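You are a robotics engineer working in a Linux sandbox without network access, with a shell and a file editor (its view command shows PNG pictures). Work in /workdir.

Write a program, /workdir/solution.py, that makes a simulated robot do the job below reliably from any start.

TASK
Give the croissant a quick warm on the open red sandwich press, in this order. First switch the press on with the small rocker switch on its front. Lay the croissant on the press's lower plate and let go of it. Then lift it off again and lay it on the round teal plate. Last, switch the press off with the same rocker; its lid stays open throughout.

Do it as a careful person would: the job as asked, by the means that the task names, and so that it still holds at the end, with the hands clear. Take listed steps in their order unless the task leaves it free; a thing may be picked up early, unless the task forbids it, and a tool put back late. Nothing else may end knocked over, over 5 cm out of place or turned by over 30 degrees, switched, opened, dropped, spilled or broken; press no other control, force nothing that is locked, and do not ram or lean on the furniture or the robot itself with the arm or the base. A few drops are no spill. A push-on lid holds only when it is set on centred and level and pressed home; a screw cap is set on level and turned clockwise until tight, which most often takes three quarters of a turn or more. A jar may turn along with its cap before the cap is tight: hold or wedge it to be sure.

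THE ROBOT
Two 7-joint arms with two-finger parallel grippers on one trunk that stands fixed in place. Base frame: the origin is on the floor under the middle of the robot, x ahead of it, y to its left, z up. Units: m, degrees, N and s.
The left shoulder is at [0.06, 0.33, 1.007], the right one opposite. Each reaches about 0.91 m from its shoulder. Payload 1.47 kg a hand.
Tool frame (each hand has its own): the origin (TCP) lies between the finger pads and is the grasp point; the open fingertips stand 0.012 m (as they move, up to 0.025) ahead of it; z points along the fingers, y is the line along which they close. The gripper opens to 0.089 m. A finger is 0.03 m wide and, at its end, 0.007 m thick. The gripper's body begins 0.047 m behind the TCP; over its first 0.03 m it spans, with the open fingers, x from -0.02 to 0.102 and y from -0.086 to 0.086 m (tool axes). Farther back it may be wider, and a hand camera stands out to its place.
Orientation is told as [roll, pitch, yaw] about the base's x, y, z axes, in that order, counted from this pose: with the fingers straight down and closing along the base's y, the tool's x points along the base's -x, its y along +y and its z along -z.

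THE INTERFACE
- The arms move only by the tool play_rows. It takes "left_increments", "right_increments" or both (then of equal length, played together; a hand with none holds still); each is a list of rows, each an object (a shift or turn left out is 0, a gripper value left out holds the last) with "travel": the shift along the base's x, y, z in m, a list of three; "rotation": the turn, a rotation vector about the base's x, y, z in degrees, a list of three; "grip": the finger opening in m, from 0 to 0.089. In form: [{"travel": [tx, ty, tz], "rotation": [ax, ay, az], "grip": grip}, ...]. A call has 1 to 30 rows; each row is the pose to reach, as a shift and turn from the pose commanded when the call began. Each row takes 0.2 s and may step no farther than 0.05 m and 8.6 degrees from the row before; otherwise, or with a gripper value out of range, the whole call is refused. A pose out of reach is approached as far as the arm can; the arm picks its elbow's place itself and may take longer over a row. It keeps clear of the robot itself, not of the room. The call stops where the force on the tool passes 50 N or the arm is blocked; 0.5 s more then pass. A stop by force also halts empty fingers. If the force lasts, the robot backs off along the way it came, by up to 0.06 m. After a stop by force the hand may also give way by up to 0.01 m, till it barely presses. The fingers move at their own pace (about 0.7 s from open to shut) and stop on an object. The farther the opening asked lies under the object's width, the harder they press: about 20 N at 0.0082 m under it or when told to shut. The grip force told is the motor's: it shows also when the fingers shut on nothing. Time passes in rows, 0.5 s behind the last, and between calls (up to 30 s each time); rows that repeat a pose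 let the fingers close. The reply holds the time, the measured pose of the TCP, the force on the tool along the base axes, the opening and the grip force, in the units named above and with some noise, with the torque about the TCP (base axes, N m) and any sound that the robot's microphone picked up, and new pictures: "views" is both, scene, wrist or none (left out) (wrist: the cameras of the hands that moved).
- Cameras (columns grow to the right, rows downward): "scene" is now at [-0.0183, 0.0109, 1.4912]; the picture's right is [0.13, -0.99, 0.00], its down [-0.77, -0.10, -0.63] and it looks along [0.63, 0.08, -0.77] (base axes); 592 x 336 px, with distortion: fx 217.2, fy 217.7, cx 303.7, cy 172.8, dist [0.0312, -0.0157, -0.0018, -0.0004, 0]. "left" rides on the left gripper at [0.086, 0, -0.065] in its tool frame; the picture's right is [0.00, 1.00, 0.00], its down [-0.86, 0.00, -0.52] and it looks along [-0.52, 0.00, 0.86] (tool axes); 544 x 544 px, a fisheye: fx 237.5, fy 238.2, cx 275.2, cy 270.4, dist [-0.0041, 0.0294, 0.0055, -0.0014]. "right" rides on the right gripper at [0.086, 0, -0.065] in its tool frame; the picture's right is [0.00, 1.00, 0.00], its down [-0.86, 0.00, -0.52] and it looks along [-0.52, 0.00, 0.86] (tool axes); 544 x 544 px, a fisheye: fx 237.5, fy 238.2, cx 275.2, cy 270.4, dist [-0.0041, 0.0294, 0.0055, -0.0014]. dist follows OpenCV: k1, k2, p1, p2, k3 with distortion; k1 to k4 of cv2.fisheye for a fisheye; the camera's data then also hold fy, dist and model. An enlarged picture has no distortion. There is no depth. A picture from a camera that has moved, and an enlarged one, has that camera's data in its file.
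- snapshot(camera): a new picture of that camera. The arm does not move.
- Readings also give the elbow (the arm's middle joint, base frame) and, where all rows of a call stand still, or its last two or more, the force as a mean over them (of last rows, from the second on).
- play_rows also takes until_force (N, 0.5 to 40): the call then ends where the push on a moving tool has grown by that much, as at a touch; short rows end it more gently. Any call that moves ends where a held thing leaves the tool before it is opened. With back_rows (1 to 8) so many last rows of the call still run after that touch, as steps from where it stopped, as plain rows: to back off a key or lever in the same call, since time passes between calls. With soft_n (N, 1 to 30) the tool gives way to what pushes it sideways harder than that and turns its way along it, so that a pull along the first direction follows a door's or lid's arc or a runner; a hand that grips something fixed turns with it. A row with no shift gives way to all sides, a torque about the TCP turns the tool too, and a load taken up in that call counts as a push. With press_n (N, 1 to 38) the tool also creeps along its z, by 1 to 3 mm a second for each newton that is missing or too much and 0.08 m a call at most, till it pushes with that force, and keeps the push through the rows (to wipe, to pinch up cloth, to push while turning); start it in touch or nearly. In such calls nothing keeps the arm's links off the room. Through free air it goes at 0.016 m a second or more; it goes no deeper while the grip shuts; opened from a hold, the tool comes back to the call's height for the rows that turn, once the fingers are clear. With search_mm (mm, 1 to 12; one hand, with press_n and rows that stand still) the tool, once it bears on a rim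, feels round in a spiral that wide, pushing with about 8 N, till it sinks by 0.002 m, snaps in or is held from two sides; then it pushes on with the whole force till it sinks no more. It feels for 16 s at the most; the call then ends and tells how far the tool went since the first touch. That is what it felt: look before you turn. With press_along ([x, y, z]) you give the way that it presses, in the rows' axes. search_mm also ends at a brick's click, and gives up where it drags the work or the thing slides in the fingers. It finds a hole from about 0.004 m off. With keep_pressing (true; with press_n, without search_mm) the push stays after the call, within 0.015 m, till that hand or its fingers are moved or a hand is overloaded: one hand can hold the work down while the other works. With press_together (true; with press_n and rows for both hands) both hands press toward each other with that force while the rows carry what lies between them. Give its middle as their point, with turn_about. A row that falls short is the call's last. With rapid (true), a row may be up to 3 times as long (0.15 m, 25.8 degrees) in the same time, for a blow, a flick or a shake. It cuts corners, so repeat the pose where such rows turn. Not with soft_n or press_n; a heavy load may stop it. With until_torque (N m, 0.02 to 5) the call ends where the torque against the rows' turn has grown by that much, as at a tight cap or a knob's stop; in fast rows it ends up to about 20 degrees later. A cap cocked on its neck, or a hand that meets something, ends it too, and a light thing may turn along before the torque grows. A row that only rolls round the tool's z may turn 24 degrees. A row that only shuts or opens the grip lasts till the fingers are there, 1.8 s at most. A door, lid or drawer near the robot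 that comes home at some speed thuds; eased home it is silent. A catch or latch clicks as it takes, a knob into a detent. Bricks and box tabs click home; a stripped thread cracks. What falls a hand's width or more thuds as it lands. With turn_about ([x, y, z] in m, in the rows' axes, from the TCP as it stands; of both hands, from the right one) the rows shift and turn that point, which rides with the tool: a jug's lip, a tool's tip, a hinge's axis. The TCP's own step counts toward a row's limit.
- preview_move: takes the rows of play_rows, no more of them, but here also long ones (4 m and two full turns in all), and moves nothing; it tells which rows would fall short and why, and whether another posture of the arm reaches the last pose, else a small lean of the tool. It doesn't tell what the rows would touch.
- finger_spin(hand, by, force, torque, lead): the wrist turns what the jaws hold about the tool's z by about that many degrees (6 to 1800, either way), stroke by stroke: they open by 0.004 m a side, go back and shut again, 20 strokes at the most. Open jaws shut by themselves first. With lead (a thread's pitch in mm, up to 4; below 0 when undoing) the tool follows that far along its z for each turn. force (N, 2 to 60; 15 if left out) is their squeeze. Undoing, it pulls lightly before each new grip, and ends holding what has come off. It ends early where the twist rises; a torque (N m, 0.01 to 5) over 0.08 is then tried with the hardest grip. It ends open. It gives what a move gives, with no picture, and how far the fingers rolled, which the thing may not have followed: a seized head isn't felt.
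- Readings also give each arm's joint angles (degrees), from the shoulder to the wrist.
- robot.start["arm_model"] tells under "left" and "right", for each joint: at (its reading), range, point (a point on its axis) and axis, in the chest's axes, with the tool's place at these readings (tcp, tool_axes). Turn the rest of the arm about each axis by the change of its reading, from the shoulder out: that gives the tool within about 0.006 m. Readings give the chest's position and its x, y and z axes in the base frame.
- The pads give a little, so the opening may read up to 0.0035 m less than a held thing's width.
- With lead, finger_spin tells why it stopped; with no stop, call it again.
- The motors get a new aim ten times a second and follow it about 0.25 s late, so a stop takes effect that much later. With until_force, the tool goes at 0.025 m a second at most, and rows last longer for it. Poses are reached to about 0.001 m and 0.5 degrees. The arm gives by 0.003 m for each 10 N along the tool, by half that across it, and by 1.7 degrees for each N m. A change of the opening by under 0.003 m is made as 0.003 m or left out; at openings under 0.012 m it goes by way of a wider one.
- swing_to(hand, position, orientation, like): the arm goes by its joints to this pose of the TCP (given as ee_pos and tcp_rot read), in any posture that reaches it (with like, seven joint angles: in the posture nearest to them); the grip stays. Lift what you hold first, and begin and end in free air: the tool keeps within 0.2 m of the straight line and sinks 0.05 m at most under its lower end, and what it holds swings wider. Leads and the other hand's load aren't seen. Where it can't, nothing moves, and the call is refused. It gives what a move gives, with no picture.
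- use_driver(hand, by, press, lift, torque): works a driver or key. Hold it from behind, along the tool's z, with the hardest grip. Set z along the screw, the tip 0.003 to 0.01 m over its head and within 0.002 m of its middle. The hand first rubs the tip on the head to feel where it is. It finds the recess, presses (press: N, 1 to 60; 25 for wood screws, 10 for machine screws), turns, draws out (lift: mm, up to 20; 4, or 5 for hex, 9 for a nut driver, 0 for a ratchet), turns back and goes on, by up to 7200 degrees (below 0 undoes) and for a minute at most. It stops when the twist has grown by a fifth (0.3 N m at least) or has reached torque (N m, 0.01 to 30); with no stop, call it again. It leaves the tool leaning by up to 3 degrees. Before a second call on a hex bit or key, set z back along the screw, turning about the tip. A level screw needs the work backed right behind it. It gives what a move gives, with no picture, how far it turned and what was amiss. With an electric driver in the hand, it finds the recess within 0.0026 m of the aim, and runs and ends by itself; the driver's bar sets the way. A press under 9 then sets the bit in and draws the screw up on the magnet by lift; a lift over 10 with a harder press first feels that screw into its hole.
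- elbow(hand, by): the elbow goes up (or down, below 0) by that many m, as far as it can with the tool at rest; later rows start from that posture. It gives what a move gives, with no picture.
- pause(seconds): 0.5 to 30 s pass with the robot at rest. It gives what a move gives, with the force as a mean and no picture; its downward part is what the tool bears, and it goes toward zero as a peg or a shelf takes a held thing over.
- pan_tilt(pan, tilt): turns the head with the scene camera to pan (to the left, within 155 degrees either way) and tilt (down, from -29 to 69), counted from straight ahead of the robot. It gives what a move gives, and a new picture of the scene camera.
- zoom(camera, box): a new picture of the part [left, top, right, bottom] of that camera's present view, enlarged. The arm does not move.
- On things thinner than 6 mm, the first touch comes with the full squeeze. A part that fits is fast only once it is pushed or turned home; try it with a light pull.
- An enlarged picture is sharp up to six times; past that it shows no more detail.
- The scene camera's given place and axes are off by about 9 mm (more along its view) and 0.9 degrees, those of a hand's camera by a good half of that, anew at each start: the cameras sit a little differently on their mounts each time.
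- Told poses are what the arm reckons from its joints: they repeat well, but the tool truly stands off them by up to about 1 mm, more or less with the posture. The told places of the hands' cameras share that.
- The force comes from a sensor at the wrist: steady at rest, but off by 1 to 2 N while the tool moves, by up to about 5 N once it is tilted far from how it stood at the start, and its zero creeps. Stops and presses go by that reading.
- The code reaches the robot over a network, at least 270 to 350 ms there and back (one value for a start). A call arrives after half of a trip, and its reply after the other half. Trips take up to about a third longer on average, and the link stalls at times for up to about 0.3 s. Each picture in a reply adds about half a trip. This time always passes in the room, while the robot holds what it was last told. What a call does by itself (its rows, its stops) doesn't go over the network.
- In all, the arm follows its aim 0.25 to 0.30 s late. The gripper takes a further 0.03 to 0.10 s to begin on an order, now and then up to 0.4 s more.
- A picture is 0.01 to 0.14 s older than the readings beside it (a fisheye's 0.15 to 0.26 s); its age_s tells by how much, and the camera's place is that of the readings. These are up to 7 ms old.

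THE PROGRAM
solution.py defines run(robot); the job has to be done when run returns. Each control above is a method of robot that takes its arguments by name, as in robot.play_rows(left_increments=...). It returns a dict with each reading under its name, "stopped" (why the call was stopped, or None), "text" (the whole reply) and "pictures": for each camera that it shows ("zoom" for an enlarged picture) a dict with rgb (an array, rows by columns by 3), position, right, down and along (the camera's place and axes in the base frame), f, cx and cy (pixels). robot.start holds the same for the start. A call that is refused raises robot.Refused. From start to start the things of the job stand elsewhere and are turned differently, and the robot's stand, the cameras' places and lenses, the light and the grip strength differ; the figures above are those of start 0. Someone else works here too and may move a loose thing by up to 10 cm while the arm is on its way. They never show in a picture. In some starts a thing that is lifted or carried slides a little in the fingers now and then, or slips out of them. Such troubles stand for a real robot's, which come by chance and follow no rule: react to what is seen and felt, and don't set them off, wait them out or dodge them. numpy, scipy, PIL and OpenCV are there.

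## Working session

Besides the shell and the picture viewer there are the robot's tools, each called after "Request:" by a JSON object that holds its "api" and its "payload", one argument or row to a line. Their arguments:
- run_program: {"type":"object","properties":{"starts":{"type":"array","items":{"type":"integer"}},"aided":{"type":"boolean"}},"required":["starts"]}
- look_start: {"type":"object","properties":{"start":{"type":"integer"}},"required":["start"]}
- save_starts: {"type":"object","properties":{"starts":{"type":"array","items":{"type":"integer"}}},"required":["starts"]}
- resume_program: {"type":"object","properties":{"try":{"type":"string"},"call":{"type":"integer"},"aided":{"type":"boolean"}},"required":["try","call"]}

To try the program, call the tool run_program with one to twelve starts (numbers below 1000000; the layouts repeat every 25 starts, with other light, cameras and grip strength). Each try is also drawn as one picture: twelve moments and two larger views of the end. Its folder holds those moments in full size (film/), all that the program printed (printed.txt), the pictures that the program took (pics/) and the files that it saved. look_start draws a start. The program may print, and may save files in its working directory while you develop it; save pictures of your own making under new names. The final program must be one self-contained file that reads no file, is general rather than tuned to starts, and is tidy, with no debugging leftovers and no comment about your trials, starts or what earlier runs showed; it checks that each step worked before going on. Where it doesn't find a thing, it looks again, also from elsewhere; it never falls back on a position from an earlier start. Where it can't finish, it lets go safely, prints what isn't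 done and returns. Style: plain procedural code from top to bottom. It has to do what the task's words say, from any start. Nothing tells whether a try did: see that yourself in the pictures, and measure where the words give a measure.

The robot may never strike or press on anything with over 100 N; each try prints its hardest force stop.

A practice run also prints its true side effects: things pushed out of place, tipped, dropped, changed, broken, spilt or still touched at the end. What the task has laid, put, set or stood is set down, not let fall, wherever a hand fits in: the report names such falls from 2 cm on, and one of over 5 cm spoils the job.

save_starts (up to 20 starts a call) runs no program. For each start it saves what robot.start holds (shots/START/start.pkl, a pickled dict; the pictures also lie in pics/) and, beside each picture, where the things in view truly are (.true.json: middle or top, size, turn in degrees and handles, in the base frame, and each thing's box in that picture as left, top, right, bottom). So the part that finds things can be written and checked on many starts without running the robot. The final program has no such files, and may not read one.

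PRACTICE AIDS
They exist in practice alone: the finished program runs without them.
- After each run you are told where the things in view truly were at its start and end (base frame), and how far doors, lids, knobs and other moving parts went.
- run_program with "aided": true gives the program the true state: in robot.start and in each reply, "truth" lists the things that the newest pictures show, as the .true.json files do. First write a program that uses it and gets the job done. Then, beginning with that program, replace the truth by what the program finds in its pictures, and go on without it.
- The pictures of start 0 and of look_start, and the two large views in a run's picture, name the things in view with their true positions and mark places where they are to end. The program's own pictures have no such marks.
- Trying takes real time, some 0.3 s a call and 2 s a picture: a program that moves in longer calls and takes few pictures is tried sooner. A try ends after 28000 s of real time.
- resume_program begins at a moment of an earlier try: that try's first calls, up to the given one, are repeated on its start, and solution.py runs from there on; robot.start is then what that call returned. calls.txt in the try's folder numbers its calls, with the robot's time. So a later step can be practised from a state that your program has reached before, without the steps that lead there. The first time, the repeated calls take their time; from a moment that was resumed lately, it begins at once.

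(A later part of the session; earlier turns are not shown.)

```bash
cd /workdir/dev && cat p5_job.py d_wrap.py; cat x3.py; cat summ.py hl.sh
```

```text
# ---------------------------------------------------------------- moving the croissant

def carrying_route(world, hand, grasp, start, goal):
    """A low route for the hand with the croissant in it, from a pose to just over a goal frame, or None."""
    pose = GRASPS['position'][grasp], GRASPS['axes'][grasp]
    balls = np.vstack([hand_balls(0.06), croissant_balls((to_frame(pose, np.zeros(3)), pose[1].T))])
    return find_route(world, hand, start, shifted(grasp_pose(goal, grasp), CARRY_HEIGHT * UP), balls, low=True)


def choose_transfer(world, goals):
    """The best (hand, grasp, goal frame) that the arm can carry out from where it is, or None."""
    for _, hand, grasp, goal in transfer_options(world, world['croissant'], goals)[:25]:
        make_way_for(world, hand)
        set_fingers(world, hand, OPEN)
        taking = grasp_pose(world['croissant'], grasp)
        approach = free_route(world, hand, grasp_pose(world['croissant'], grasp, HOVER))
        carry = carrying_route(world, hand, grasp, shifted(taking, CARRY_HEIGHT * UP), goal)
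        leaving = [grasp_pose(goal, grasp), grasp_pose(goal, grasp, HOVER)]
        if approach and carry and would_reach(world, hand, [*approach[1::2], taking, *carry[1::2], *leaving]):
            return hand, grasp, goal
    return None


def choose_goal(world, hand, grasp, goals):
    """The best goal frame that the hand can carry the croissant to as it holds it now, or None."""
    swivels = [degrees_between(grasp_pose(frame, grasp), pose_of(world, hand)) for frame in goals[0]]
    costs = grasp_costs(world, hand, goals[0], [grasp])[:, 0] + goals[1] + 0.2 * (np.array(swivels) / 90) ** 2
    for index in np.argsort(costs)[:min(6, np.isfinite(costs).sum())]:
        route = carrying_route(world, hand, grasp, pose_of(world, hand), goals[0][index])
        if route and would_reach(world, hand, [*route, grasp_pose(goals[0][index], grasp)]):
            return goals[0][index]
    return None


def reach_round(world, hand, grasp):
    """Lowers the open fingers round the croissant by stages, and after each checks that it still lies in between."""
    expected = world['croissant']
    if not note_loose_things(world, look(world, hand)) or not is_near(world['croissant'], expected, 0.03, 20):
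        return False
    for out, step in ((0.04, 0.003), (0.02, GENTLE_STEP), (0.0, GENTLE_STEP)):
        expected = world['croissant']
        if not np.isfinite(grasp_costs(world, hand, [expected], [grasp])[0, 0]):
            return False
        if not follow(world, hand, [grasp_pose(expected, grasp, out)], step, until_force=2.5):
            return False
        seen = note_croissant(world, track_croissant(look(world, hand), expected))
        if not seen or not is_near(world['croissant'], expected, 0.008, 12):
            return False
    return True


def squeeze(world, hand):
    """Closes the fingers little by little till they hold softly. False if nothing is between them."""
    for opening in np.arange(0.075, 0.035, -0.003):
        set_fingers(world, hand, opening)
        if world['readings'][f'{hand}_gripper_force'] >= HOLDING_FORCE:
            return True
    return False


def is_holding(world, hand):
    """Soft food springs back against the fingers for as long as it is between them."""
    return world['readings'][f'{hand}_gripper_force'] > 0.6


def carry_to(world, hand, grasp, goal, goals_of):
    """Carries the croissant to just over its goal, and on to a new goal if the teal plate is no longer where it was."""
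    for _ in range(4):
        route = carrying_route(world, hand, grasp, pose_of(world, hand), goal)
        arrived = route is not None and follow(world, hand, route, CARRY_STEP)
        if not is_holding(world, hand):
            return
        if np.linalg.norm((goal[0] - world['plate'])[:2]) < PLATE_RADIUS:
            cameras = (hand, other(hand), 'scene')
            any(note_plate(world, find_plate(look(world, camera))) for camera in cameras)
            arrived = arrived and np.linalg.norm((goal[0] - world['plate'])[:2]) < 0.01
        if arrived:
            return
        goals = goals_of(world)
        goal = choose_goal(world, hand, grasp, goals) or choose_goal(world, hand, grasp, worktop_goals(world, goals))
        if goal is None:
            return


def set_down(world, hand, grasp):
    """Lowers the croissant straight down till the surface takes its weight. False if it has left the fingers."""
    pose = pose_of(world, hand)
    middle = pose[0] - pose[1] @ GRASPS['axes'][grasp].T @ GRASPS['position'][grasp]
    end = shifted(pose, (support_height(world, middle) + CROISSANT_HALF_HEIGHT - 0.002 - middle[2]) * UP)
    for force in (1.8, 3):
        if is_holding(world, hand) and pose_of(world, hand)[0][2] > end[0][2] + 0.008:
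            follow(world, hand, [end], GENTLE_STEP, until_force=force)
    return is_holding(world, hand)


def let_go(world, hand, grasp):
    """Opens the fingers and draws them out along the way that this grasp comes in."""
    set_fingers(world, hand, OPEN)
    pose = pose_of(world, hand)
    follow(world, hand, [shifted(pose, HOVER * pose[1] @ GRASPS['axes'][grasp].T @ GRASPS['out'][grasp])], 0.008)


def transfer(world, goals_of):
    """One go at moving the croissant to the best of some goals, or else to a place from where that can be done.

    True if the fingers set it down and it was then found again.
    """
    goals = goals_of(world)
    choice = choose_transfer(world, goals) or choose_transfer(world, worktop_goals(world, goals))
    if choice is None:
        world['croissant'] = None
        survey(world)
        return False
    hand, grasp, goal = choice
    laid = False
    if go_to(world, hand, grasp_pose(world['croissant'], grasp, HOVER)):
        hovering = pose_of(world, hand)
        if reach_round(world, hand, grasp) and squeeze(world, hand):
            follow(world, hand, [shifted(pose_of(world, hand), CARRY_HEIGHT * UP)], 0.005)
            if is_holding(world, hand):
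                carry_to(world, hand, grasp, goal, goals_of)
            laid = set_down(world, hand, grasp)
            let_go(world, hand, grasp)
        else:
            set_fingers(world, hand, OPEN)
            follow(world, hand, [hovering], 0.008)
    return find_again(world, hand) and laid


def on_grill(world):
    u, v, _ = to_frame(world['press'], world['croissant'][0])
    return abs(u) < GRILL_HALF[0] - 0.04 and abs(v) < GRILL_HALF[1] - 0.05 and lies_flat(world, world['croissant'])


def on_plate(world):
    return np.linalg.norm((world['croissant'][0] - world['plate'])[:2]) < 0.025


def lay_croissant(world, goals_of, is_there):
    """Moves the croissant till it is seen to lie at its goal, set down there by the fingers."""
    for _ in range(8):
        if world['croissant'] is None:
            break
        if transfer(world, goals_of) and is_there(world):
            return True
    return False


# ---------------------------------------------------------------- the rocker switch

def pushing_pose(world, tilt, spot):
    """The pose of a shut hand whose leading fingertip corner is at this spot of the press's frame."""
    axes = world['press'][1] @ tool_axes(0, tilt)
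    return to_base(world['press'], spot) - axes @ FINGERTIP_CORNER, axes


def pushing_cost(world, hand, tilt, spot):
    """The cost of lowering the shut fingertips to this spot."""
    poses = [pushing_pose(world, tilt, spot + rise * UP) for rise in (0, 0.03, HOVER)]
    costs = pose_cost(world, hand, *map(np.array, zip(*poses)), hand_balls(0), world['croissant'])
    return costs.max() + 0.02 * abs(tilt - 25)


def push_rocker(world, hand, tilt, spot, force):
    """Lowers the shut fingertips to a spot in front of the rocker, pushes till the force has grown, and withdraws."""
    above, before = pushing_pose(world, tilt, spot + HOVER * UP), pushing_pose(world, tilt, spot)
    set_fingers(world, hand, 0)
    if not go_to(world, hand, above):
        return
    note_loose_things(world, look(world, hand))
    if np.isfinite(pushing_cost(world, hand, tilt, spot)) and follow(world, hand, [before], 0.002, until_force=2.5):
        depths = [*np.arange(0.001, 0.0245, 0.001), 0.02, 0.016]
        poses = [shifted(before, depth * world['press'][1][:, 0]) for depth in depths]
        order(world, 'play_rows', **rows_for(world, hand, poses), until_force=force, back_rows=2)
        follow(world, hand, [before], 0.005)
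    follow(world, hand, [above], 0.01)


def switch_press(world, on):
    """Pushes the rocker's lower half for on or its upper half for off, firmer each time, till the pilot lamp agrees."""
    height = ROCKER_MIDDLE + (-ROCKER_LEVER if on else ROCKER_LEVER)
    for force, aside in ((12, 0), (16, 0), (16, 0.003), (16, -0.003), (25, 0), (38, 0)):
        spot = np.array([ROCKER_FACE - 0.008, world['rocker'] + aside, height])
        cost, hand, tilt = min((pushing_cost(world, hand, tilt, spot), hand, tilt)
                               for hand in HANDS for tilt in range(15, 36, 5))
        if not np.isfinite(cost):
            if world['croissant'] is None:
                return False
            transfer(world, lambda now: worktop_goals(now, grill_goals(now)))
            continue
        if inspect_press(world, hand, world['rocker'] + 0.02):
            spot[1] = world['rocker'] + aside
            push_rocker(world, hand, tilt, spot, force)
        pic = inspect_press(world, hand, world['rocker'] + 0.02)
        if pic and (lamp_glow(pic, world['press'], world['rocker']) > LAMP_LIT) == on:
            return True
    return False


# ---------------------------------------------------------------- the job

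def warm_and_serve(world):
    """The steps between switching on and switching off. Gives those that aren't done."""
    if not lay_croissant(world, grill_goals, on_grill):
        return ['warming the croissant on the press', 'laying it on the teal plate']
    order(world, 'pause', seconds=WARMING_SECONDS)
    if not lay_croissant(world, plate_goals, on_plate):
        return ['laying the croissant on the teal plate']
    return []


def run(robot):
    world = {'robot': robot, 'readings': robot.start, 'camera_shift': {hand: np.zeros(3) for hand in HANDS},
             'press': None, 'rocker': None, 'plate': None, 'croissant': None, 'neighbours': [], 'views': []}
    if not get_bearings(world):
        not_done = ['any step, as the press, its rocker, the croissant or the teal plate was not found']
    elif not switch_press(world, on=True):
        not_done = ['switching the press on, and all later steps']
    else:
        not_done = warm_and_serve(world)
        if not switch_press(world, on=False):
            not_done.append('switching the press off')
    for hand in HANDS:
        park(world, hand)
    if not_done:
        print('Not done: ' + '; '.join(not_done) + '.')
    else:
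        print('The croissant was warmed and lies on the teal plate; the press is off.')


# ======== development wrapper (not part of the final program)
import pickle, time, traceback, types
LOG = open('log.txt', 'w')
DATA = []
TRUTH = {}
DEPTH = [0]
W = [None]
def log(*a):
    print('  ' * DEPTH[0] + ' '.join(str(x) for x in a), file=LOG); LOG.flush()
def brief(x):
    if isinstance(x, dict):
        if 'rgb' in x: return 'pic'
        if 'robot' in x: return ''
        return '{' + ' '.join(f'{k}:{brief(v)}' for k, v in x.items()) + '}'
    if isinstance(x, tuple) and len(x) == 2 and getattr(x[1], 'shape', 0) == (3, 3):
        e = Rotation.from_matrix(x[1]).as_euler('ZYX', degrees=True)
        return f'<{np.round(x[0], 4).tolist()} {np.round(e).astype(int).tolist()}>'
    if isinstance(x, (list, tuple)):
        return f'[{len(x)}..{brief(x[-1])}]' if len(x) > 4 else '(' + ','.join(brief(v) for v in x) + ')'
    if isinstance(x, np.ndarray): return str(np.round(x, 4).tolist()) if x.size < 5 else 'arr'
    if isinstance(x, float): return f'{x:.4g}'
    if callable(x): return x.__name__
    return str(x)
def traced(name, quiet=False):
    f = globals()[name]
    def g(*a, **k):
        if a and isinstance(a[0], dict) and 'robot' in a[0]: W[0] = a[0]
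        if not quiet: log(name, *[brief(x) for x in a], *[f'{q}={brief(v)}' for q, v in k.items()])
        DEPTH[0] += 1
        t0 = time.process_time()
        try: r = f(*a, **k)
        finally: DEPTH[0] -= 1
        extra = ''
        if name in ('find_croissant', 'track_croissant') and r and 'croissant' in TRUTH:
            c = TRUTH['croissant']; extra = f"ERR {((r['frame'][0] - c['centre']) * 1000).round(1).tolist()} {wrap(heading_of(r['frame'][1][:, 0]) - c['yaw'], 180):.1f}"
        if name == 'find_plate' and r and 'teal plate' in TRUTH:
            extra = f"ERR {((r['middle'] - TRUTH['teal plate']['centre'])[:2] * 1000).round(1).tolist()}"
        if name == 'find_press' and r and 'second sandwich press plate' in TRUTH:
            extra = f"ERR {((r['frame'][0] - TRUTH['second sandwich press plate']['top'])[:2] * 1000).round(1).tolist()}"
        if name == 'choose_transfer' and r:
            extra = str(grid([0, 180], [0, 15, 25, 35, 42, 49, 55], [-27, -20, -10, 0, 10, 20, 27], [-20, -10, 0, 10, 20])[r[1]])
        log(('' if quiet else '=> ') + name, brief(r), extra, f'({time.process_time() - t0:.1f}s)' if time.process_time() - t0 > 1.5 else '')
        return r
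    g.__name__ = name
    globals()[name] = g
for _n in 'survey inspect_press choose_transfer reach_round squeeze carry_to set_down transfer lay_croissant push_rocker switch_press let_go find_again choose_goal'.split():
    if _n in globals(): traced(_n)
for _n in 'find_press find_rocker camera_shift lamp_glow find_plate find_croissant find_neighbour track_croissant go_to'.split():
    if _n in globals(): traced(_n, True)
def held(p, r):
    c = [t for t in r.get('truth', []) if t['name'] == 'croissant']
    if not c or np.linalg.norm(c[0]['centre'] - p[0]) > 0.13: return ''
    c = c[0]; h = turn('z', heading_of(p[1][:, 0] + p[1][:, 2]))
    return f"C{((c['centre'] - p[0]) @ h * 1000).round().astype(int).tolist()} y{c['yaw']:.0f} t{c.get('tilt')} foot{c['foot_top_z'][0]}"
class Proxy:
    def __init__(s, robot): s.r = robot; s.start = robot.start; s.Refused = robot.Refused; s.n = 0; s.last = dict(robot.start)
    def __getattr__(s, name):
        def call(**k):
            s.n += 1
            try: r = getattr(s.r, name)(**k)
            except Exception as e:
                log(f'#{s.n} {name} REFUSED', str(e)[:300]); raise
            s.last.update(r)
            for t in r.get('truth', []): TRUTH[t['name']] = t
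            hand = k.get('hand') or ('left' if 'left_increments' in k else 'right' if 'right_increments' in k else None)
            if name == 'preview_move':
                if 'would fall short' in r['text']: log(f'#{s.n} preview', r['text'][:260])
            elif hand:
                p = pose_of({'readings': s.last}, hand)
                heard = [l for l in r['text'].split('\n') if l.startswith('heard')]
                log(f"#{s.n} t{r['time_s']} {name} {hand} n{len(k.get(hand + '_increments', []))}", brief(p), 'F', r[hand + '_contact_force'], 'w', r[hand + '_gripper_width'], r[hand + '_gripper_force'],
                    'J', [round(j) for j in r[hand + '_joint angles']], held(p, r), ('STOP ' + r['stopped'][:110]) if r['stopped'] else '', *heard)
            for cam, pic in (r.get('pictures') or {}).items():
                log(f'#{s.n} picture {cam}')
                DATA.append({'n': s.n, 'cam': cam, 'pic': pic, 'truth': dict(TRUTH), 'stack': [f.name for f in traceback.extract_stack()],
                             'pose': pose_of({'readings': s.last}, cam) if cam in HANDS else None, 'width': s.last.get(cam + '_gripper_width'),
                             'world': {q: v for q, v in (W[0] or {}).items() if q not in ('robot', 'readings', 'views')}.copy() | {'camera_shift': dict((W[0] or {}).get('camera_shift', {}))}})
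            return r
        return call
_run = run
def run(robot):
    for t in robot.start.get('truth', []): TRUTH[t['name']] = t
    try: _run(Proxy(robot))
    except Exception: log(traceback.format_exc()); raise
    finally: pickle.dump(DATA, open('data.pkl', 'wb'))

def _run(robot):
    world = {'robot': robot, 'readings': robot.start}
    hand='left'; R=robot.r
    P=pose_of(world,hand)
    def c(r): return [t for t in r['truth'] if t['name']=='croissant'][0]
    def play(rows,**k):
        t0=world['readings']['time_s']
        r=R.play_rows(left_increments=rows,**k); world['readings']={**world['readings'],**r}
        return '%.1fs %.1f/%.1f z%.1f%s'%(r['time_s']-t0,r['left_gripper_width']*1000,r['left_gripper_force'],r['left_contact_force'][2],' LEFT' if r['stopped'] else '')
    def to(*poses): return play(rows_for(world,hand,in_steps([pose_of(world,hand),*poses],0.005))['left_increments'])
    def reset():
        play([{'grip':0.089}])
        t=c(world['readings']); to((np.array(t['centre'])+P[1]@[0.002,0,-0.009],P[1]))
    z=P[1][:,2]
    V={
     'one60':lambda:[play([{'grip':0.060}])],
     'one58':lambda:[play([{'grip':0.058}])],
     'one56':lambda:[play([{'grip':0.056}])],
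     'mov58':lambda:[play([{'grip':0.058,'travel':(-0.0005*z).tolist()},{'travel':(-0.001*z).tolist()},{'travel':(-0.001*z).tolist()}])],
    }
    for rep in range(7):
        for name,f in V.items():
            reset()
            o=f(); o.append(play([{}])); o.append(to(shifted(P,0.02*UP))); t=c(world['readings']); o.append(to(P))
            log(name,' | '.join(o),t['foot_top_z'][0],t['tilt'])
    play([{'grip':0.089}])
import sys,glob,re,os
for d in sorted(sum([glob.glob(f'/workdir/runs/{a}*') for a in sys.argv[1:]],[]),key=lambda d:(d.split('/')[-1][:3],int(d.split('start')[-1]))):
    L=open(d+'/log.txt').read()
    g=lambda p:re.findall(p,L)
    print(os.path.basename(d),'t',g(r' t(\d+)\.')[-1],'|',open(d+'/printed.txt').read().strip()[:18],'| push',len(g(r'\n\s*push_rocker')),'click',len(g('heard: .*click')),'lamp',[round(float(x),2) for x in g(r'lamp_glow (\S+)')],
      '| tr',''.join(x[0] for x in g(r'=> transfer (\w+)')),[h[0]+re.sub(r'[ .]+',',',x.strip(' .')) for h,x in g(r'choose_transfer \((\w+),.*\[\s*\d+\.([^\]]*)\]')],
      '| rr',''.join(x[0] for x in g(r'=> reach_round (\w+)')),'| short',len(g('would fall short')),'goF',len(g('go_to False')),'ref',len(g('REFUSED')),'surv',len(g('=> survey')),'regoal',len(g('=> choose_goal')),
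      '|',set(x[:50] for x in g(r'STOP [^:]*: (.*)') if 'force on the tool changed' not in x) or '',set(x for x in g(r'heard: (.*)') if x!='click') or '','TRACEBACK' if 'Traceback' in L else '')
#!/bin/sh
# in-hand history of a run
awk '/^ *squeeze/{p=1} /=> let_go/{p=0; print "--"} p' /workdir/runs/$1/log.txt | grep -v "picture\|find_plate\|=> \|w 0.07\|w 0.088" | sed -E 's/play_rows //; s/J \[[^]]*\] //; s/stopped in //; s/\((left|right) hand\)//; s/the force on the tool changed.*/force/; s/the held thing left.*/LEFT/; s/^ +//' | cut -c1-190
```

```bash
cd /workdir/runs && ls | tail -20 && for d in 016* 017*; do echo $d; cat $d/log.txt | cut -c1-200; done
```

```text
007_start113
007_start117
007_start119
007_start122
007_start123
008_start0
009_start0
010_start1
010_start13
010_start22
010_start5
011_start22
012_start22
013_start22
013_start47
013_start72
014_start22
015_start22
016_start22
017_start72
016_start22
one60 2.2s 59.7/2.4 z0.2 LEFT | 1.1s 59.7/2.2 z0.0 | 1.7s 59.7/1.9 z-0.9 | 1.9s 59.7/2.1 z0.1 0.92 0
one58 1.5s 58.9/3.0 z1.7 | 1.1s 58.9/2.5 z1.8 | 1.7s 58.3/2.7 z-1.0 | 1.8s 58.3/2.4 z-0.1 0.918 0
one56 2.3s 56.8/4.4 z0.2 LEFT | 1.1s 56.0/2.4 z-0.1 | 2.0s 56.0/2.7 z-0.8 | 1.7s 56.0/2.8 z-0.7 0.92 0
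mov58 2.0s 56.0/2.8 z0.7 | 1.1s 56.0/2.8 z0.6 | 1.7s 56.0/2.5 z-0.9 | 1.9s 56.0/3.2 z0.8 0.918 1
one60 1.5s 55.1/0.1 z0.3 | 0.8s 60.3/1.4 z-0.9 LEFT | 2.0s 60.3/0.7 z-0.8 | 1.7s 60.3/1.2 z-0.6 0.92 1
one58 1.5s 56.3/3.5 z1.6 | 1.1s 56.3/2.8 z2.3 | 1.7s 56.3/2.3 z-0.8 | 1.7s 56.0/3.1 z-0.6 0.918 0
one56 1.6s 54.8/4.8 z2.4 | 1.1s 54.8/3.8 z2.5 | 1.7s 54.5/3.8 z-0.7 | 1.7s 54.5/4.2 z1.5 0.917 0
mov58 1.9s 56.8/3.1 z0.3 | 1.1s 56.8/2.5 z0.2 | 1.7s 56.8/2.5 z-0.6 | 2.0s 56.8/2.6 z0.6 0.919 0
one60 1.5s 60.0/1.0 z0.8 | 1.1s 60.0/1.4 z0.8 | 1.7s 60.0/1.3 z-0.3 | 1.7s 60.0/1.5 z0.8 0.918 1
one58 1.5s 57.1/3.0 z1.0 | 1.1s 57.1/2.4 z1.3 | 1.9s 57.1/2.0 z-0.5 | 1.6s 57.1/2.8 z0.8 0.918 0
one56 1.5s 53.6/20.2 z1.9 | 1.5s 57.1/4.5 z0.2 LEFT | 1.7s 56.3/2.3 z-0.7 | 1.7s 56.3/2.9 z2.0 0.917 0
mov58 1.9s 58.0/1.6 z0.5 | 1.1s 58.3/1.7 z0.5 | 1.7s 58.0/1.5 z-0.6 | 2.7s 58.3/2.5 z1.5 0.92 0
one60 1.6s 59.2/1.5 z0.9 | 1.1s 59.2/1.6 z1.3 | 1.7s 59.2/1.1 z-0.5 | 1.7s 59.2/0.9 z-0.2 0.919 0
one58 1.5s 57.1/2.8 z1.9 | 1.1s 57.1/2.2 z1.6 | 1.7s 56.8/1.7 z-0.4 | 1.9s 56.8/2.6 z0.3 0.92 0
one56 1.6s 56.8/3.2 z2.8 | 1.1s 56.8/2.5 z2.0 | 1.6s 56.8/2.1 z-0.5 | 1.8s 56.8/2.2 z0.1 0.919 0
mov58 1.9s 58.3/1.2 z0.2 | 1.1s 58.3/1.8 z0.2 | 1.7s 58.0/1.5 z-0.5 | 1.9s 58.3/1.5 z1.3 0.919 0
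one60 1.5s 59.7/1.1 z0.7 | 1.1s 59.7/1.3 z0.9 | 1.7s 59.7/0.7 z-0.6 | 1.9s 59.7/1.2 z0.1 0.92 0
one58 2.0s 58.3/1.4 z-0.6 LEFT | 1.0s 58.3/1.3 z-0.5 | 2.0s 58.3/2.1 z-0.5 | 1.8s 58.3/1.3 z-0.3 0.92 1
one56 1.7s 54.5/3.6 z1.3 | 1.1s 54.8/3.7 z1.6 | 1.8s 54.5/3.6 z-0.5 | 1.7s 54.5/2.9 z-0.4 0.918 1
mov58 2.1s 58.9/2.1 z0.1 LEFT | 1.1s 58.3/1.5 z0.3 | 1.8s 58.3/0.6 z-0.6 | 1.8s 58.3/1.0 z-0.4 0.919 0
one60 1.5s 60.0/0.6 z0.8 | 1.1s 60.0/1.3 z0.7 | 1.7s 60.0/0.6 z-0.7 | 1.7s 60.0/1.0 z-0.3 0.92 0
one58 1.5s 58.3/2.3 z1.1 | 1.1s 58.3/1.7 z1.3 | 1.8s 58.3/1.6 z-1.0 | 1.7s 58.3/2.0 z0.3 0.918 0
one56 1.5s 54.8/3.7 z2.6 | 1.1s 54.8/3.8 z2.6 | 1.7s 54.8/3.3 z-0.6 | 1.7s 54.8/3.3 z1.4 0.917 0
mov58 1.9s 58.3/1.7 z0.3 | 1.1s 58.3/2.0 z0.1 | 1.7s 58.3/1.2 z-0.7 | 2.1s 58.3/1.9 z1.3 0.92 1
one60 1.5s 59.7/1.4 z0.5 | 1.1s 59.2/1.6 z0.8 | 1.8s 59.2/1.0 z-0.6 | 1.9s 59.2/1.2 z0.7 0.919 1
one58 1.5s 56.3/3.1 z1.6 | 1.1s 56.3/2.7 z2.0 | 2.5s 56.3/2.5 z2.2 LEFT | 0.9s 60.0/5.2 z2.8 LEFT 0.898 4
one56 1.5s 56.3/2.9 z1.6 | 1.1s 56.8/2.2 z2.1 | 1.9s 56.3/2.7 z-0.8 | 2.1s 56.3/2.3 z1.2 0.92 1
mov58 1.9s 55.7/2.4 z0.3 | 1.2s 56.0/2.6 z0.2 | 1.7s 59.2/0.1 z0.3 | 1.6s 58.3/0.9 z0.2 LEFT 0.896 11
017_start72
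one60 1.5s 60.8/2.1 z1.5 | 1.0s 60.8/1.4 z1.4 | 1.9s 60.8/1.2 z-0.6 | 1.6s 60.8/1.1 z-0.6 0.92 0
one58 1.2s 58.9/2.9 z1.7 | 1.0s 58.9/2.3 z2.0 | 1.9s 58.9/2.4 z-0.8 | 1.6s 58.9/2.5 z-0.7 0.92 0
one56 1.4s 57.2/3.9 z2.0 | 1.1s 57.2/3.6 z2.7 | 1.6s 57.2/3.4 z-0.8 | 1.7s 57.2/3.3 z0.6 0.918 0
mov58 1.8s 58.9/2.4 z1.9 | 1.1s 59.1/2.3 z0.8 | 1.6s 58.9/2.5 z-0.6 | 1.9s 59.1/2.3 z1.8 0.92 0
one60 1.4s 60.8/2.2 z1.0 | 1.1s 60.8/2.1 z1.2 | 1.8s 60.8/1.2 z-0.7 | 1.8s 60.8/1.1 z-0.1 0.92 0
one58 1.2s 58.9/3.1 z2.0 | 1.1s 58.9/2.3 z2.4 | 1.8s 58.9/2.4 z-0.2 | 1.7s 58.9/2.0 z0.2 0.92 0
one56 1.4s 57.2/4.1 z2.5 | 1.0s 57.2/3.2 z2.9 | 1.6s 57.2/3.3 z-0.5 | 1.6s 57.2/3.1 z0.7 0.918 0
mov58 1.8s 59.1/2.4 z2.1 | 1.1s 59.1/1.9 z1.3 | 1.7s 58.9/2.4 z-0.5 | 1.7s 59.1/2.4 z0.2 0.919 0
one60 1.5s 60.8/1.7 z1.6 | 1.0s 60.5/2.0 z1.5 | 1.8s 60.5/1.3 z-0.5 | 1.9s 60.5/1.5 z-0.2 0.921 0
one58 2.0s 59.7/5.6 z0.1 LEFT | 1.0s 58.3/2.2 z1.1 | 1.8s 58.1/2.8 z-0.5 | 1.9s 58.1/2.8 z-0.3 0.921 0
one56 1.4s 57.5/3.3 z2.5 | 1.0s 57.5/3.1 z2.8 | 1.7s 57.2/3.0 z-0.7 | 1.6s 57.2/2.4 z1.1 0.919 0
mov58 1.9s 59.1/2.4 z2.1 | 1.0s 59.1/2.8 z1.1 | 1.6s 58.9/1.6 z-0.4 | 1.8s 58.9/1.1 z0.9 0.919 0
one60 1.4s 60.8/1.9 z1.2 | 1.1s 60.8/1.0 z1.3 | 1.8s 60.5/1.1 z-0.9 | 1.7s 60.5/1.3 z-0.3 0.919 1
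one58 1.5s 59.1/2.4 z2.3 | 1.1s 59.1/2.2 z2.0 | 1.8s 58.9/1.9 z-0.4 | 1.6s 58.9/2.0 z0.2 0.919 0
one56 1.2s 57.5/3.7 z2.5 | 1.2s 57.5/3.1 z2.9 | 1.6s 57.2/2.6 z-0.4 | 1.7s 57.2/3.2 z1.4 0.919 0
mov58 2.0s 58.9/1.9 z0.6 | 1.0s 59.1/2.5 z0.1 | 1.7s 58.9/1.7 z-0.4 | 1.8s 58.9/2.3 z1.0 0.919 0
one60 1.2s 60.8/3.1 z1.6 | 1.1s 60.8/1.5 z1.6 | 1.8s 60.5/1.4 z-0.5 | 1.8s 60.5/1.2 z0.0 0.92 0
one58 1.4s 58.9/2.4 z1.7 | 1.1s 58.9/1.8 z2.2 | 1.8s 58.3/2.0 z-0.3 | 1.6s 58.3/2.2 z-0.3 0.919 0
one56 1.5s 57.5/3.3 z2.4 | 1.0s 57.5/3.2 z2.8 | 1.6s 57.2/3.0 z-0.4 | 1.7s 57.2/2.6 z0.5 0.918 0
mov58 1.8s 59.1/2.1 z1.4 | 1.1s 59.1/2.6 z1.5 | 1.7s 58.9/1.8 z-0.4 | 1.8s 58.9/1.6 z0.7 0.92 0
one60 1.2s 60.8/1.8 z1.6 | 1.0s 60.5/1.1 z2.0 | 1.9s 60.5/1.7 z-0.2 | 1.6s 60.5/1.2 z-0.1 0.92 0
one58 1.5s 59.1/2.5 z2.3 | 1.0s 58.9/2.6 z2.3 | 1.7s 58.9/2.2 z0.0 | 1.6s 58.9/2.2 z0.7 0.919 0
one56 1.5s 57.5/3.8 z3.0 | 1.0s 57.5/3.5 z2.9 | 1.7s 57.2/2.7 z-0.4 | 1.6s 57.2/2.9 z1.3 0.917 0
mov58 1.6s 58.9/2.2 z1.0 | 1.1s 59.1/2.4 z0.7 | 1.6s 58.9/2.5 z-0.4 | 1.7s 58.9/1.7 z0.5 0.918 0
one60 1.4s 60.8/1.5 z1.6 | 1.0s 60.8/1.4 z1.7 | 2.0s 60.5/1.8 z-0.4 | 1.8s 60.5/1.4 z0.3 0.92 0
one58 1.4s 59.1/3.1 z2.3 | 1.1s 59.1/2.3 z2.0 | 1.9s 58.9/1.8 z-0.5 | 1.6s 58.9/2.4 z0.2 0.92 0
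one56 1.4s 57.2/3.5 z2.7 | 1.1s 57.5/3.3 z2.8 | 1.6s 57.2/2.6 z-0.5 | 1.6s 57.2/3.1 z1.4 0.917 1
mov58 1.9s 59.1/2.0 z2.1 | 1.0s 59.1/1.9 z2.2 | 1.7s 58.9/1.9 z-0.6 | 1.8s 58.9/1.3 z0.9 0.919 1
```

```bash
cd /workdir/dev && for d in 013_start22 013_start13 010_start22; do echo == $d; ./hl.sh $d | head -60; done 2>/dev/null | cut -c1-170
```

```text
== 013_start22
squeeze  left
#46 t88.7 left n1 <[0.6058, -0.12, 0.9352] [-71, -42, 180]> F [-0.4, -0.1, 0.2] w 0.0687 0.0 C[4, 0, -8] y110 t0 foot0.9 
#47 t90.4 left n1 <[0.6058, -0.1201, 0.9352] [-71, -42, 180]> F [-0.4, -0.4, 0.1] w 0.0661 0.6 C[5, 2, -8] y110 t0 foot0.9 
#48 t91.7 left n1 <[0.6059, -0.1199, 0.9357] [-71, -42, 180]> F [-0.1, 0.0, 1.0] w 0.0615 0.9 C[5, 2, -9] y110 t0 foot0.9 
#49 t93.6 left n1 <[0.6065, -0.1209, 0.9347] [-71, -42, 180]> F [0.1, -0.2, -0.3] w 0.0563 6.5 C[6, 2, -8] y110 t0 foot0.9 STOP row 1 : LEFT
#50 t95.5 left n5 <[0.6065, -0.1205, 0.9553] [-71, -42, 180]> F [-0.2, -0.1, -0.7] w 0.0571 2.2 C[6, 2, -9] y110 t0 foot0.919 
carry_to  left 402 <[0.8131, -0.0018, 0.985] [150, 0, 0]> grill_goals
#51 t100.2 left n18 <[0.8086, 0.0005, 1.0122] [-30, -42, 180]> F [-0.3, -0.2, -0.8] w 0.0571 2.7 C[7, 2, -10] y151 t3 foot0.973 
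set_down  left 402
#52 t103.8 left n14 <[0.8088, 0.0004, 0.9965] [-30, -42, 180]> F [-0.5, -0.1, 0.3] w 0.0571 2.6 C[7, 2, -11] y151 t3 foot0.957 STOP row 13 : force
let_go  left 402
--
squeeze  left
#69 t130.8 left n1 <[0.8107, 0.0014, 0.9939] [-31, -49, -180]> F [-0.2, -0.3, 0.0] w 0.0687 0.0 C[6, 2, -9] y151 t0 foot0.958 
#70 t131.9 left n1 <[0.8107, 0.0014, 0.9939] [-31, -49, -180]> F [-0.3, -0.4, 0.0] w 0.0661 0.0 C[6, 2, -9] y151 t0 foot0.958 
#71 t133.0 left n1 <[0.8106, 0.0014, 0.9941] [-31, -49, -180]> F [-0.5, -0.1, 0.3] w 0.0615 1.7 C[6, 3, -9] y151 t0 foot0.958 
#72 t134.7 left n1 <[0.8111, 0.0015, 0.9933] [-31, -49, -180]> F [-0.2, -0.1, -0.7] w 0.058 1.9 C[7, 2, -7] y150 t0 foot0.959 STOP row 1 : LEFT
#73 t136.5 left n1 <[0.8111, 0.0013, 0.9935] [-31, -49, -180]> F [-0.2, -0.2, 0.0] w 0.0551 9.5 C[8, 2, -9] y150 t0 foot0.958 STOP row 1 : LEFT
#74 t137.6 left n5 <[0.8112, 0.0017, 1.0001] [-31, -49, -180]> F [-0.2, 0.1, -0.9] w 0.0548 2.8 C[9, 2, -8] y150 t0 foot0.964 STOP row 2 : LEFT
carry_to  left 437 <[0.7918, 0.2964, 0.933] [-170, 0, 0]> plate_goals
#75 t142.8 left n21 <[0.7841, 0.2941, 0.962] [10, -49, 180]> F [-0.4, -0.8, -1.1] w 0.0548 2.4 C[9, 2, -9] y-169 t0 foot0.926 
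set_down  left 437
#77 t147.7 left n15 <[0.785, 0.2947, 0.9412] [10, -49, 180]> F [-0.4, -0.7, 0.4] w 0.0548 2.0 C[9, 3, -8] y-169 t0 foot0.906 STOP row 15 : force
let_go  left 437
--
== 013_start13
== 010_start22
squeeze  left
#46 t88.4 left n1 <[0.6072, -0.1212, 0.9352] [-71, -42, 180]> F [-0.2, -0.2, 0.0] w 0.0687 0.3 
#47 t89.5 left n1 <[0.6071, -0.1212, 0.9352] [-71, -42, 180]> F [-0.2, -0.2, 0.0] w 0.0661 0.0 
#48 t90.8 left n1 <[0.6072, -0.1211, 0.9357] [-71, -42, -180]> F [-0.1, -0.2, 1.1] w 0.0615 1.7 
#49 t92.6 left n1 <[0.6066, -0.1209, 0.9342] [-71, -42, 180]> F [-0.4, -0.1, 0.0] w 0.0571 8.0 STOP row 1 : LEFT
#50 t94.5 left n5 <[0.6067, -0.1203, 0.9546] [-71, -42, 180]> F [-0.2, -0.1, -0.8] w 0.0568 2.5 
carry_to  left 157 <[0.8143, 0.0285, 0.985] [-30, 0, 0]> grill_goals
#51 t99.4 left n20 <[0.8103, 0.0302, 1.0141] [-30, -42, 180]> F [-0.7, -0.9, 1.9] w 0.0568 2.1 
set_down  left 157
#52 t100.9 left n16 <[0.8099, 0.0306, 1.0129] [-30, -42, 180]> F [-0.4, -0.3, 0.6] w 0.0563 1.7 STOP row 3 : force
#53 t102.7 left n15 <[0.8099, 0.0308, 1.0124] [-30, -42, -180]> F [-0.3, -0.3, 0.1] w 0.0563 0.9 STOP row 4 : force
let_go  left 157
--
squeeze  left
#70 t130.2 left n1 <[0.8203, 0.027, 0.9938] [-28, -42, 180]> F [-0.2, -0.4, 0.0] w 0.0687 0.1 
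#71 t132.0 left n1 <[0.8203, 0.0269, 0.9938] [-28, -42, 180]> F [-0.3, -0.6, 0.0] w 0.0661 0.2 
#72 t133.7 left n1 <[0.8201, 0.0268, 0.9942] [-28, -42, 180]> F [-0.4, -0.3, 0.5] w 0.0612 1.4 
#73 t135.4 left n1 <[0.8201, 0.0266, 0.9929] [-28, -42, -180]> F [0.0, -0.2, -0.3] w 0.058 2.4 STOP row 1 : LEFT
#74 t138.6 left n5 <[0.8198, 0.027, 1.0133] [-29, -42, -179]> F [-0.2, -0.4, 2.3] w 0.0577 2.6 
carry_to  left 157 <[0.7967, 0.2944, 0.933] [20, 0, 0]> plate_goals
#75 t144.3 left n20 <[0.7924, 0.2925, 0.9611] [20, -42, 180]> F [-0.4, -0.6, -0.1] w 0.0563 0.0 
set_down  left 157
let_go  left 157
--
```

```bash
cd /workdir/runs && ls 016_start22 013_start22 | head -40; for d in 011* 012* 014* 015*; do echo $d; cat $d/log.txt | cut -c1-260 | head -40; done; cat /workdir/dev/x2.py
```

```text
013_start22:
calls.txt
data.pkl
film
film.png
log.txt
pics
printed.txt
solution.py

016_start22:
calls.txt
data.pkl
film
film.png
log.txt
pics
printed.txt
solution.py
011_start22
#1 t88.1 swing_to right n0 <[0.4643, -0.1708, 0.9894] [20, -80, 179]> F [-0.4, -0.2, -0.3] w 0.0887 0.1 J [-39, -86, 85, 166, 162, 44, -84]  
#2 picture right
#3 picture zoom
Traceback (most recent call last):
  File "solution.py", line 1088, in run
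    try: _run(Proxy(robot))
         ~~~~^^^^^^^^^^^^^^
  File "solution.py", line 1104, in _run
    see()
    ~~~^^
  File "solution.py", line 1103, in see
    u,v=project(pic,P[0]+[0,0,0.01]); order(world,'zoom',camera='right',box=[int(u-110),int(v-90),int(u+110),int(v+90)])
                                      ~~~~~^^^^^^^^^^^^^^^^^^^^^^^^^^^^^^^^^^^^^^^^^^^^^^^^^^^^^^^^^^^^^^^^^^^^^^^^^^^^^
  File "solution.py", line 567, in order
    reply = getattr(robot, control)(**arguments)
  File "solution.py", line 1081, in call
    'pose': pose_of({'readings': s.last}, cam) if cam != 'scene' else None, 'width': s.last.get(cam + '_gripper_width'),
            ~~~~~~~^^^^^^^^^^^^^^^^^^^^^^^^^^^
  File "solution.py", line 576, in pose_of
    return np.array(readings[f'{hand}_ee_pos']), turn('xyz', readings[f'{hand}_tcp_rot']) @ TOLD_ZERO_AXES
                    ~~~~~~~~^^^^^^^^^^^^^^^^^^
KeyError: 'zoom_ee_pos'

012_start22
#1 t88.0 swing_to right n0 <[0.4643, -0.171, 0.99] [20, -80, 180]> F [-0.3, 0.0, -0.1] w 0.0887 0.1 J [-39, -86, 85, 166, 163, 44, -84]  
#2 picture right
#3 picture zoom
#4 t90.5 play_rows left n1 <[0.6072, -0.1209, 0.9351] [-71, -42, 180]> F [-0.2, -0.3, -0.1] w 0.0719 0.1 J [33, 30, 4, 95, 50, 28, -75] C[3, -1, -8] y109 t0 foot0.9 
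#5 t92.1 play_rows left n1 <[0.6071, -0.121, 0.9351] [-71, -42, 180]> F [-0.5, -0.4, -0.2] w 0.0687 0.5 J [33, 30, 4, 95, 50, 28, -75] C[3, 0, -8] y110 t0 foot0.9 
#6 t93.2 play_rows left n1 <[0.6071, -0.1211, 0.9352] [-71, -42, 180]> F [-0.5, -0.4, -0.2] w 0.0661 0.4 J [33, 30, 4, 95, 50, 28, -75] C[2, 1, -8] y110 t0 foot0.9 
#7 t94.6 play_rows left n1 <[0.6072, -0.1209, 0.9355] [-71, -42, 180]> F [-0.3, -0.2, -0.3] w 0.0635 2.5 J [33, 30, 3, 95, 50, 28, -74] C[4, 2, -8] y110 t0 foot0.9 STOP stopped in row 1 (left hand): the held thing left the tool; the commanded pose is now the m
#8 picture right
#9 picture zoom
#10 t97.5 play_rows left n1 <[0.6073, -0.1211, 0.9348] [-71, -42, -180]> F [-0.1, -0.2, -0.7] w 0.0609 1.6 J [33, 30, 4, 94, 50, 28, -75] C[5, 1, -8] y110 t0 foot0.9 STOP stopped in row 1 (left hand): the held thing left the tool; the commanded pose is now the
#11 picture right
#12 picture zoom
#14 t102.4 play_rows left n5 <[0.6076, -0.1211, 0.9545] [-71, -42, -180]> F [0.0, -0.2, -0.9] w 0.0609 1.2 J [34, 28, 3, 94, 48, 30, -72] C[4, 1, -7] y110 t0 foot0.92 
#15 picture right
#16 picture zoom
#17 t105.4 play_rows left n5 <[0.6069, -0.1212, 0.9749] [-71, -42, -180]> F [-0.1, 0.0, -0.8] w 0.0609 1.8 J [34, 27, 2, 93, 46, 32, -70] C[5, 2, -7] y110 t0 foot0.94 
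#18 picture right
#19 picture zoom
#20 t108.5 play_rows left n5 <[0.6072, -0.1216, 0.9548] [-71, -42, -180]> F [-0.2, 0.1, -0.7] w 0.0609 1.2 J [33, 28, 3, 94, 47, 30, -72] C[4, 2, -8] y110 t0 foot0.92 
#21 picture right
#22 picture zoom
014_start22
#1 t85.1 play_rows left n1 <[0.6072, -0.1211, 0.9349] [-71, -42, 180]> F [-0.2, -0.1, 0.0] w 0.0719 0.1 J [33, 30, 4, 95, 50, 28, -75] C[3, -1, -8] y109 t0 foot0.9 
#2 t86.7 play_rows left n1 <[0.6071, -0.1212, 0.935] [-71, -42, 180]> F [-0.3, -0.3, 0.1] w 0.0687 0.2 J [33, 30, 4, 95, 50, 28, -75] C[3, 0, -8] y110 t0 foot0.9 
#3 t88.3 play_rows left n1 <[0.6071, -0.1212, 0.935] [-71, -42, 180]> F [-0.3, -0.2, 0.1] w 0.0661 0.2 J [33, 30, 4, 95, 50, 28, -75] C[2, 1, -8] y110 t0 foot0.9 
0.066 102.1 66.1/0.0 66.1/0.5 66.1/0.3 66.1/0.3 66.1/0.0 66.1/0.5 66.1/0.4 66.1/0.1 66.1/0.3 66.1/0.2
#4 t103.5 play_rows left n1 <[0.6072, -0.1212, 0.9354] [-71, -42, 180]> F [-0.3, -0.1, 0.3] w 0.0635 2.8 J [33, 30, 3, 94, 50, 28, -75] C[4, 2, -8] y110 t0 foot0.9 STOP stopped in row 1 (left hand): the held thing left the tool; the commanded pose is now the m
0.063 117.5 63.2/0.6 63.2/0.9 63.2/1.1 63.2/0.6 63.2/1.4 63.2/0.0 63.2/0.9 63.2/0.9 63.2/0.3 63.2/0.6
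#5 t119.2 play_rows left n1 <[0.6071, -0.1212, 0.9347] [-71, -42, 180]> F [-0.3, -0.2, -0.7] w 0.0609 1.5 J [33, 30, 4, 95, 50, 28, -75] C[5, 2, -8] y110 t0 foot0.9 STOP stopped in row 1 (left hand): the held thing left the tool; the commanded pose is now the 
0.06 133.1 60.9/1.7 60.9/2.0 60.9/1.7 60.9/1.3 60.9/1.2 60.9/1.6 60.9/1.2 60.9/1.0 60.9/1.8 60.9/1.0
#6 t134.8 play_rows left n1 <[0.6069, -0.1211, 0.9341] [-71, -42, -180]> F [-0.1, 0.0, -0.5] w 0.0577 2.6 J [33, 30, 4, 95, 50, 28, -75] C[6, 1, -7] y110 t0 foot0.9 STOP stopped in row 1 (left hand): the held thing left the tool; the commanded pose is now the 
0.057 148.7 57.7/2.5 57.7/2.4 57.7/2.7 57.7/1.7 57.7/2.0 57.7/2.0 57.7/2.1 57.7/2.3 57.7/2.0 57.7/1.8
time_s: 134.8
left_ee_pos: [0.6069, -0.1211, 0.9341]
left_tcp_rot: [-0.1, 42.2, 108.6]
left_contact_force: [-0.1, 0.0, -0.5]
left_mean force: [-0.18, -0.08, -0.04]
left_ft_torque: [0.0, 0.01, 0.02]
left_gripper_width: 0.0577
left_gripper_force: 2.6
left_joint angles: [33.1, 30.1, 3.6, 94.6, 49.8, 28.3, -74.8]
left_elbow: [0.2191, 0.2221, 1.2339]
right_ee_pos: [0.38, -0.4197, 1.2202]
right_tcp_rot: [0.0, 45.1, -175.0]
right_contact_force: [-0.3, -0.1, -0.4]
right_mean force: [-0.31, -0.17, -0.39]
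right_ft_torque: [0.03, -0.09, 0.01]
right_gripper_width: 0.0887
right_gripper_force: 0.1
right_joint angles: [1.7, -58.4, -15.3, 136.3, -1.5, 57.2, -16.4]
right_elbow: [-0.1621, -0.35, 1.2038]
left joints allow a turn about the tool's z of: [170.0, -260.0]
chest position: [-0.0, 0.0001, 1.007]
chest axes: [[1.0, 0.0, 0.0], [0.0, 1.0, 0.0], [0.0, 0.0, 1.0]]
head pan, tilt: [0.1, 42.0]
stopped in row 1 (left hand): the held thing left the tool; the commanded pose is now the measured one
#7 t150.6 play_rows left n5 <[0.6074, -0.1213, 0.9546] [-71, -42, -180]> F [0.0, -0.3, -0.7] w 0.0577 2.3 J [34, 28, 3, 94, 48, 30, -72] C[6, 2, -8] y110 t0 foot0.92 
up 178.0 57.7/1.7 57.7/2.4 57.7/2.2 57.7/2.3 57.7/2.1 57.7/2.6 57.7/1.8 57.7/2.3 57.7/2.0 57.7/1.8 57.7/2.0 57.7/1.8 57.7/2.1 57.7/1.6 57.7/1.9 57.7/2.2 57.7/1.8 57.7/2.5 57.7/2.0 57.7/2.3
#8 t180.0 play_rows left n5 <[0.6072, -0.1212, 0.9343] [-71, -42, -180]> F [-0.3, 0.0, -0.6] w 0.0577 2.2 J [33, 30, 4, 95, 50, 28, -75] C[6, 2, -7] y110 t0 foot0.9 
#9 t181.4 play_rows left n1 <[0.6071, -0.1212, 0.9343] [-71, -42, -180]> F [-0.3, -0.1, 0.1] w 0.0887 0.0 J [33, 30, 4, 95, 50, 28, -75] C[6, 2, -7] y110 t0 foot0.9 
015_start22
onestep 1.5s 56.8/4.1 z2.2 | 1.1s 57.1/3.9 z2.3 [2. 0. 0.]
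two 1.3s 69.6/0.0 z-0.1 | 1.3s 58.9/3.7 z2.0 | 1.1s 58.9/3.0 z1.6 [ 1. -1.  0.]
4mm 1.3s 69.6/0.1 z-0.1 | 1.6s 66.1/0.8 z-0.1 | 1.3s 60.0/2.0 z1.3 | 1.4s 58.0/2.4 z0.6 | 1.1s 58.0/3.1 z0.4 [2. 0. 0.]
3mm 1.3s 69.6/0.2 z-0.1 | 1.1s 66.7/0.3 z-0.1 | 1.7s 64.1/0.7 z0.3 | 1.7s 61.5/1.0 z-0.7 LEFT | 1.7s 58.3/5.8 z-0.2 LEFT | 1.1s 59.2/1.9 z-0.5 [ 3. -3.  0.]
ramp 1.3s 73.9/0.1 z-0.3 | 2.1s 58.9/3.4 z0.2 LEFT | 1.1s 58.9/2.4 z-0.1 [ 2. -1.  0.]
retract 1.3s 69.6/0.1 z-0.1 | 1.7s 65.5/0.0 z-0.2 | 1.7s 62.1/0.8 z-0.1 | 1.4s 56.3/3.0 z-0.2 | 1.2s 56.3/3.5 z0.0 [2. 0. 0.]
onestep 1.5s 57.1/3.5 z1.3 | 1.1s 57.1/2.6 z1.5 [2. 0. 0.]
two 1.3s 69.9/0.1 z-0.2 | 1.3s 56.8/4.1 z2.0 | 1.1s 56.8/3.1 z2.2 [ 1. -1.  0.]
4mm 1.3s 69.6/0.1 z0.0 | 1.1s 65.5/0.1 z-0.1 | 1.1s 62.1/0.9 z0.7 | 1.8s 58.9/1.8 z-0.5 LEFT | 1.1s 58.9/1.7 z-0.5 [ 2. -1.  1.]
3mm 1.3s 69.6/0.1 z0.1 | 1.7s 66.7/0.1 z0.0 | 1.7s 64.1/1.0 z0.2 | 1.7s 61.2/1.1 z0.2 LEFT | 1.8s 59.2/1.8 z0.6 LEFT | 1.2s 59.7/9.3 z0.1 LEFT [ 2. -2.  0.]
ramp 1.3s 73.9/0.0 z0.1 | 2.5s 57.7/3.2 z1.6 | 1.1s 57.7/2.6 z1.7 [2. 0. 0.]
retract 1.5s 69.9/0.0 z-0.1 | 1.6s 66.1/0.2 z0.0 | 1.4s 62.1/0.0 z-0.2 | 1.3s 56.3/3.4 z0.6 | 1.1s 56.8/3.3 z1.0 [2. 0. 0.]
onestep 1.7s 56.3/3.2 z1.5 | 1.0s 56.8/3.2 z1.8 [ 2. -1.  0.]
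two 1.3s 69.9/0.1 z0.2 | 1.5s 57.1/2.9 z1.1 | 1.1s 57.7/3.0 z1.3 [2. 0. 0.]
4mm 1.5s 69.9/0.0 z0.3 | 1.7s 66.1/0.2 z0.3 | 1.7s 62.3/1.0 z-0.5 LEFT | 1.7s 60.0/8.9 z0.2 LEFT | 1.9s 58.0/3.7 z2.5 [ 3. -2.  0.]
3mm 1.3s 69.6/0.2 z0.2 | 1.1s 66.4/0.3 z0.4 | 1.1s 64.1/0.8 z0.3 | 1.3s 59.7/1.9 z1.3 | 1.6s 59.2/2.3 z0.2 LEFT | 1.0s 60.9/6.1 z0.2 LEFT [ 2. -3.  0.]
ramp 1.3s 73.9/0.0 z0.1 | 2.5s 60.0/1.3 z0.2 LEFT | 1.1s 57.7/2.7 z0.3 [ 3. -1.  0.]
retract 1.3s 69.6/0.1 z0.2 | 1.1s 65.5/0.0 z0.1 | 1.7s 62.1/0.7 z0.5 | 1.3s 56.3/2.9 z0.6 | 1.1s 56.3/2.9 z0.5 [1. 0. 0.]

def _run(robot):
    world = {'robot': robot, 'readings': robot.start}
    hand='left'
    def watch(tag,n):
        o=[]
        for i in range(n):
            r=robot.r.pause(seconds=0.5)
            o.append('%.1f/%.1f%s'%(r['left_gripper_width']*1000,r['left_gripper_force'],'!' if r['stopped'] else ''))
        log(tag,r['time_s'],' '.join(o))
    for g in (0.072,0.069,0.066,0.063,0.060,0.057):
        set_fingers(world,hand,g)
        if g<0.067: watch(g,10)
    log(world['readings']['text'])
    follow(world,hand,[shifted(pose_of(world,hand),0.02*UP)],0.005); watch('up',20)
    follow(world,hand,[shifted(pose_of(world,hand),-0.02*UP)],0.005)
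    set_fingers(world,hand,OPEN)
```

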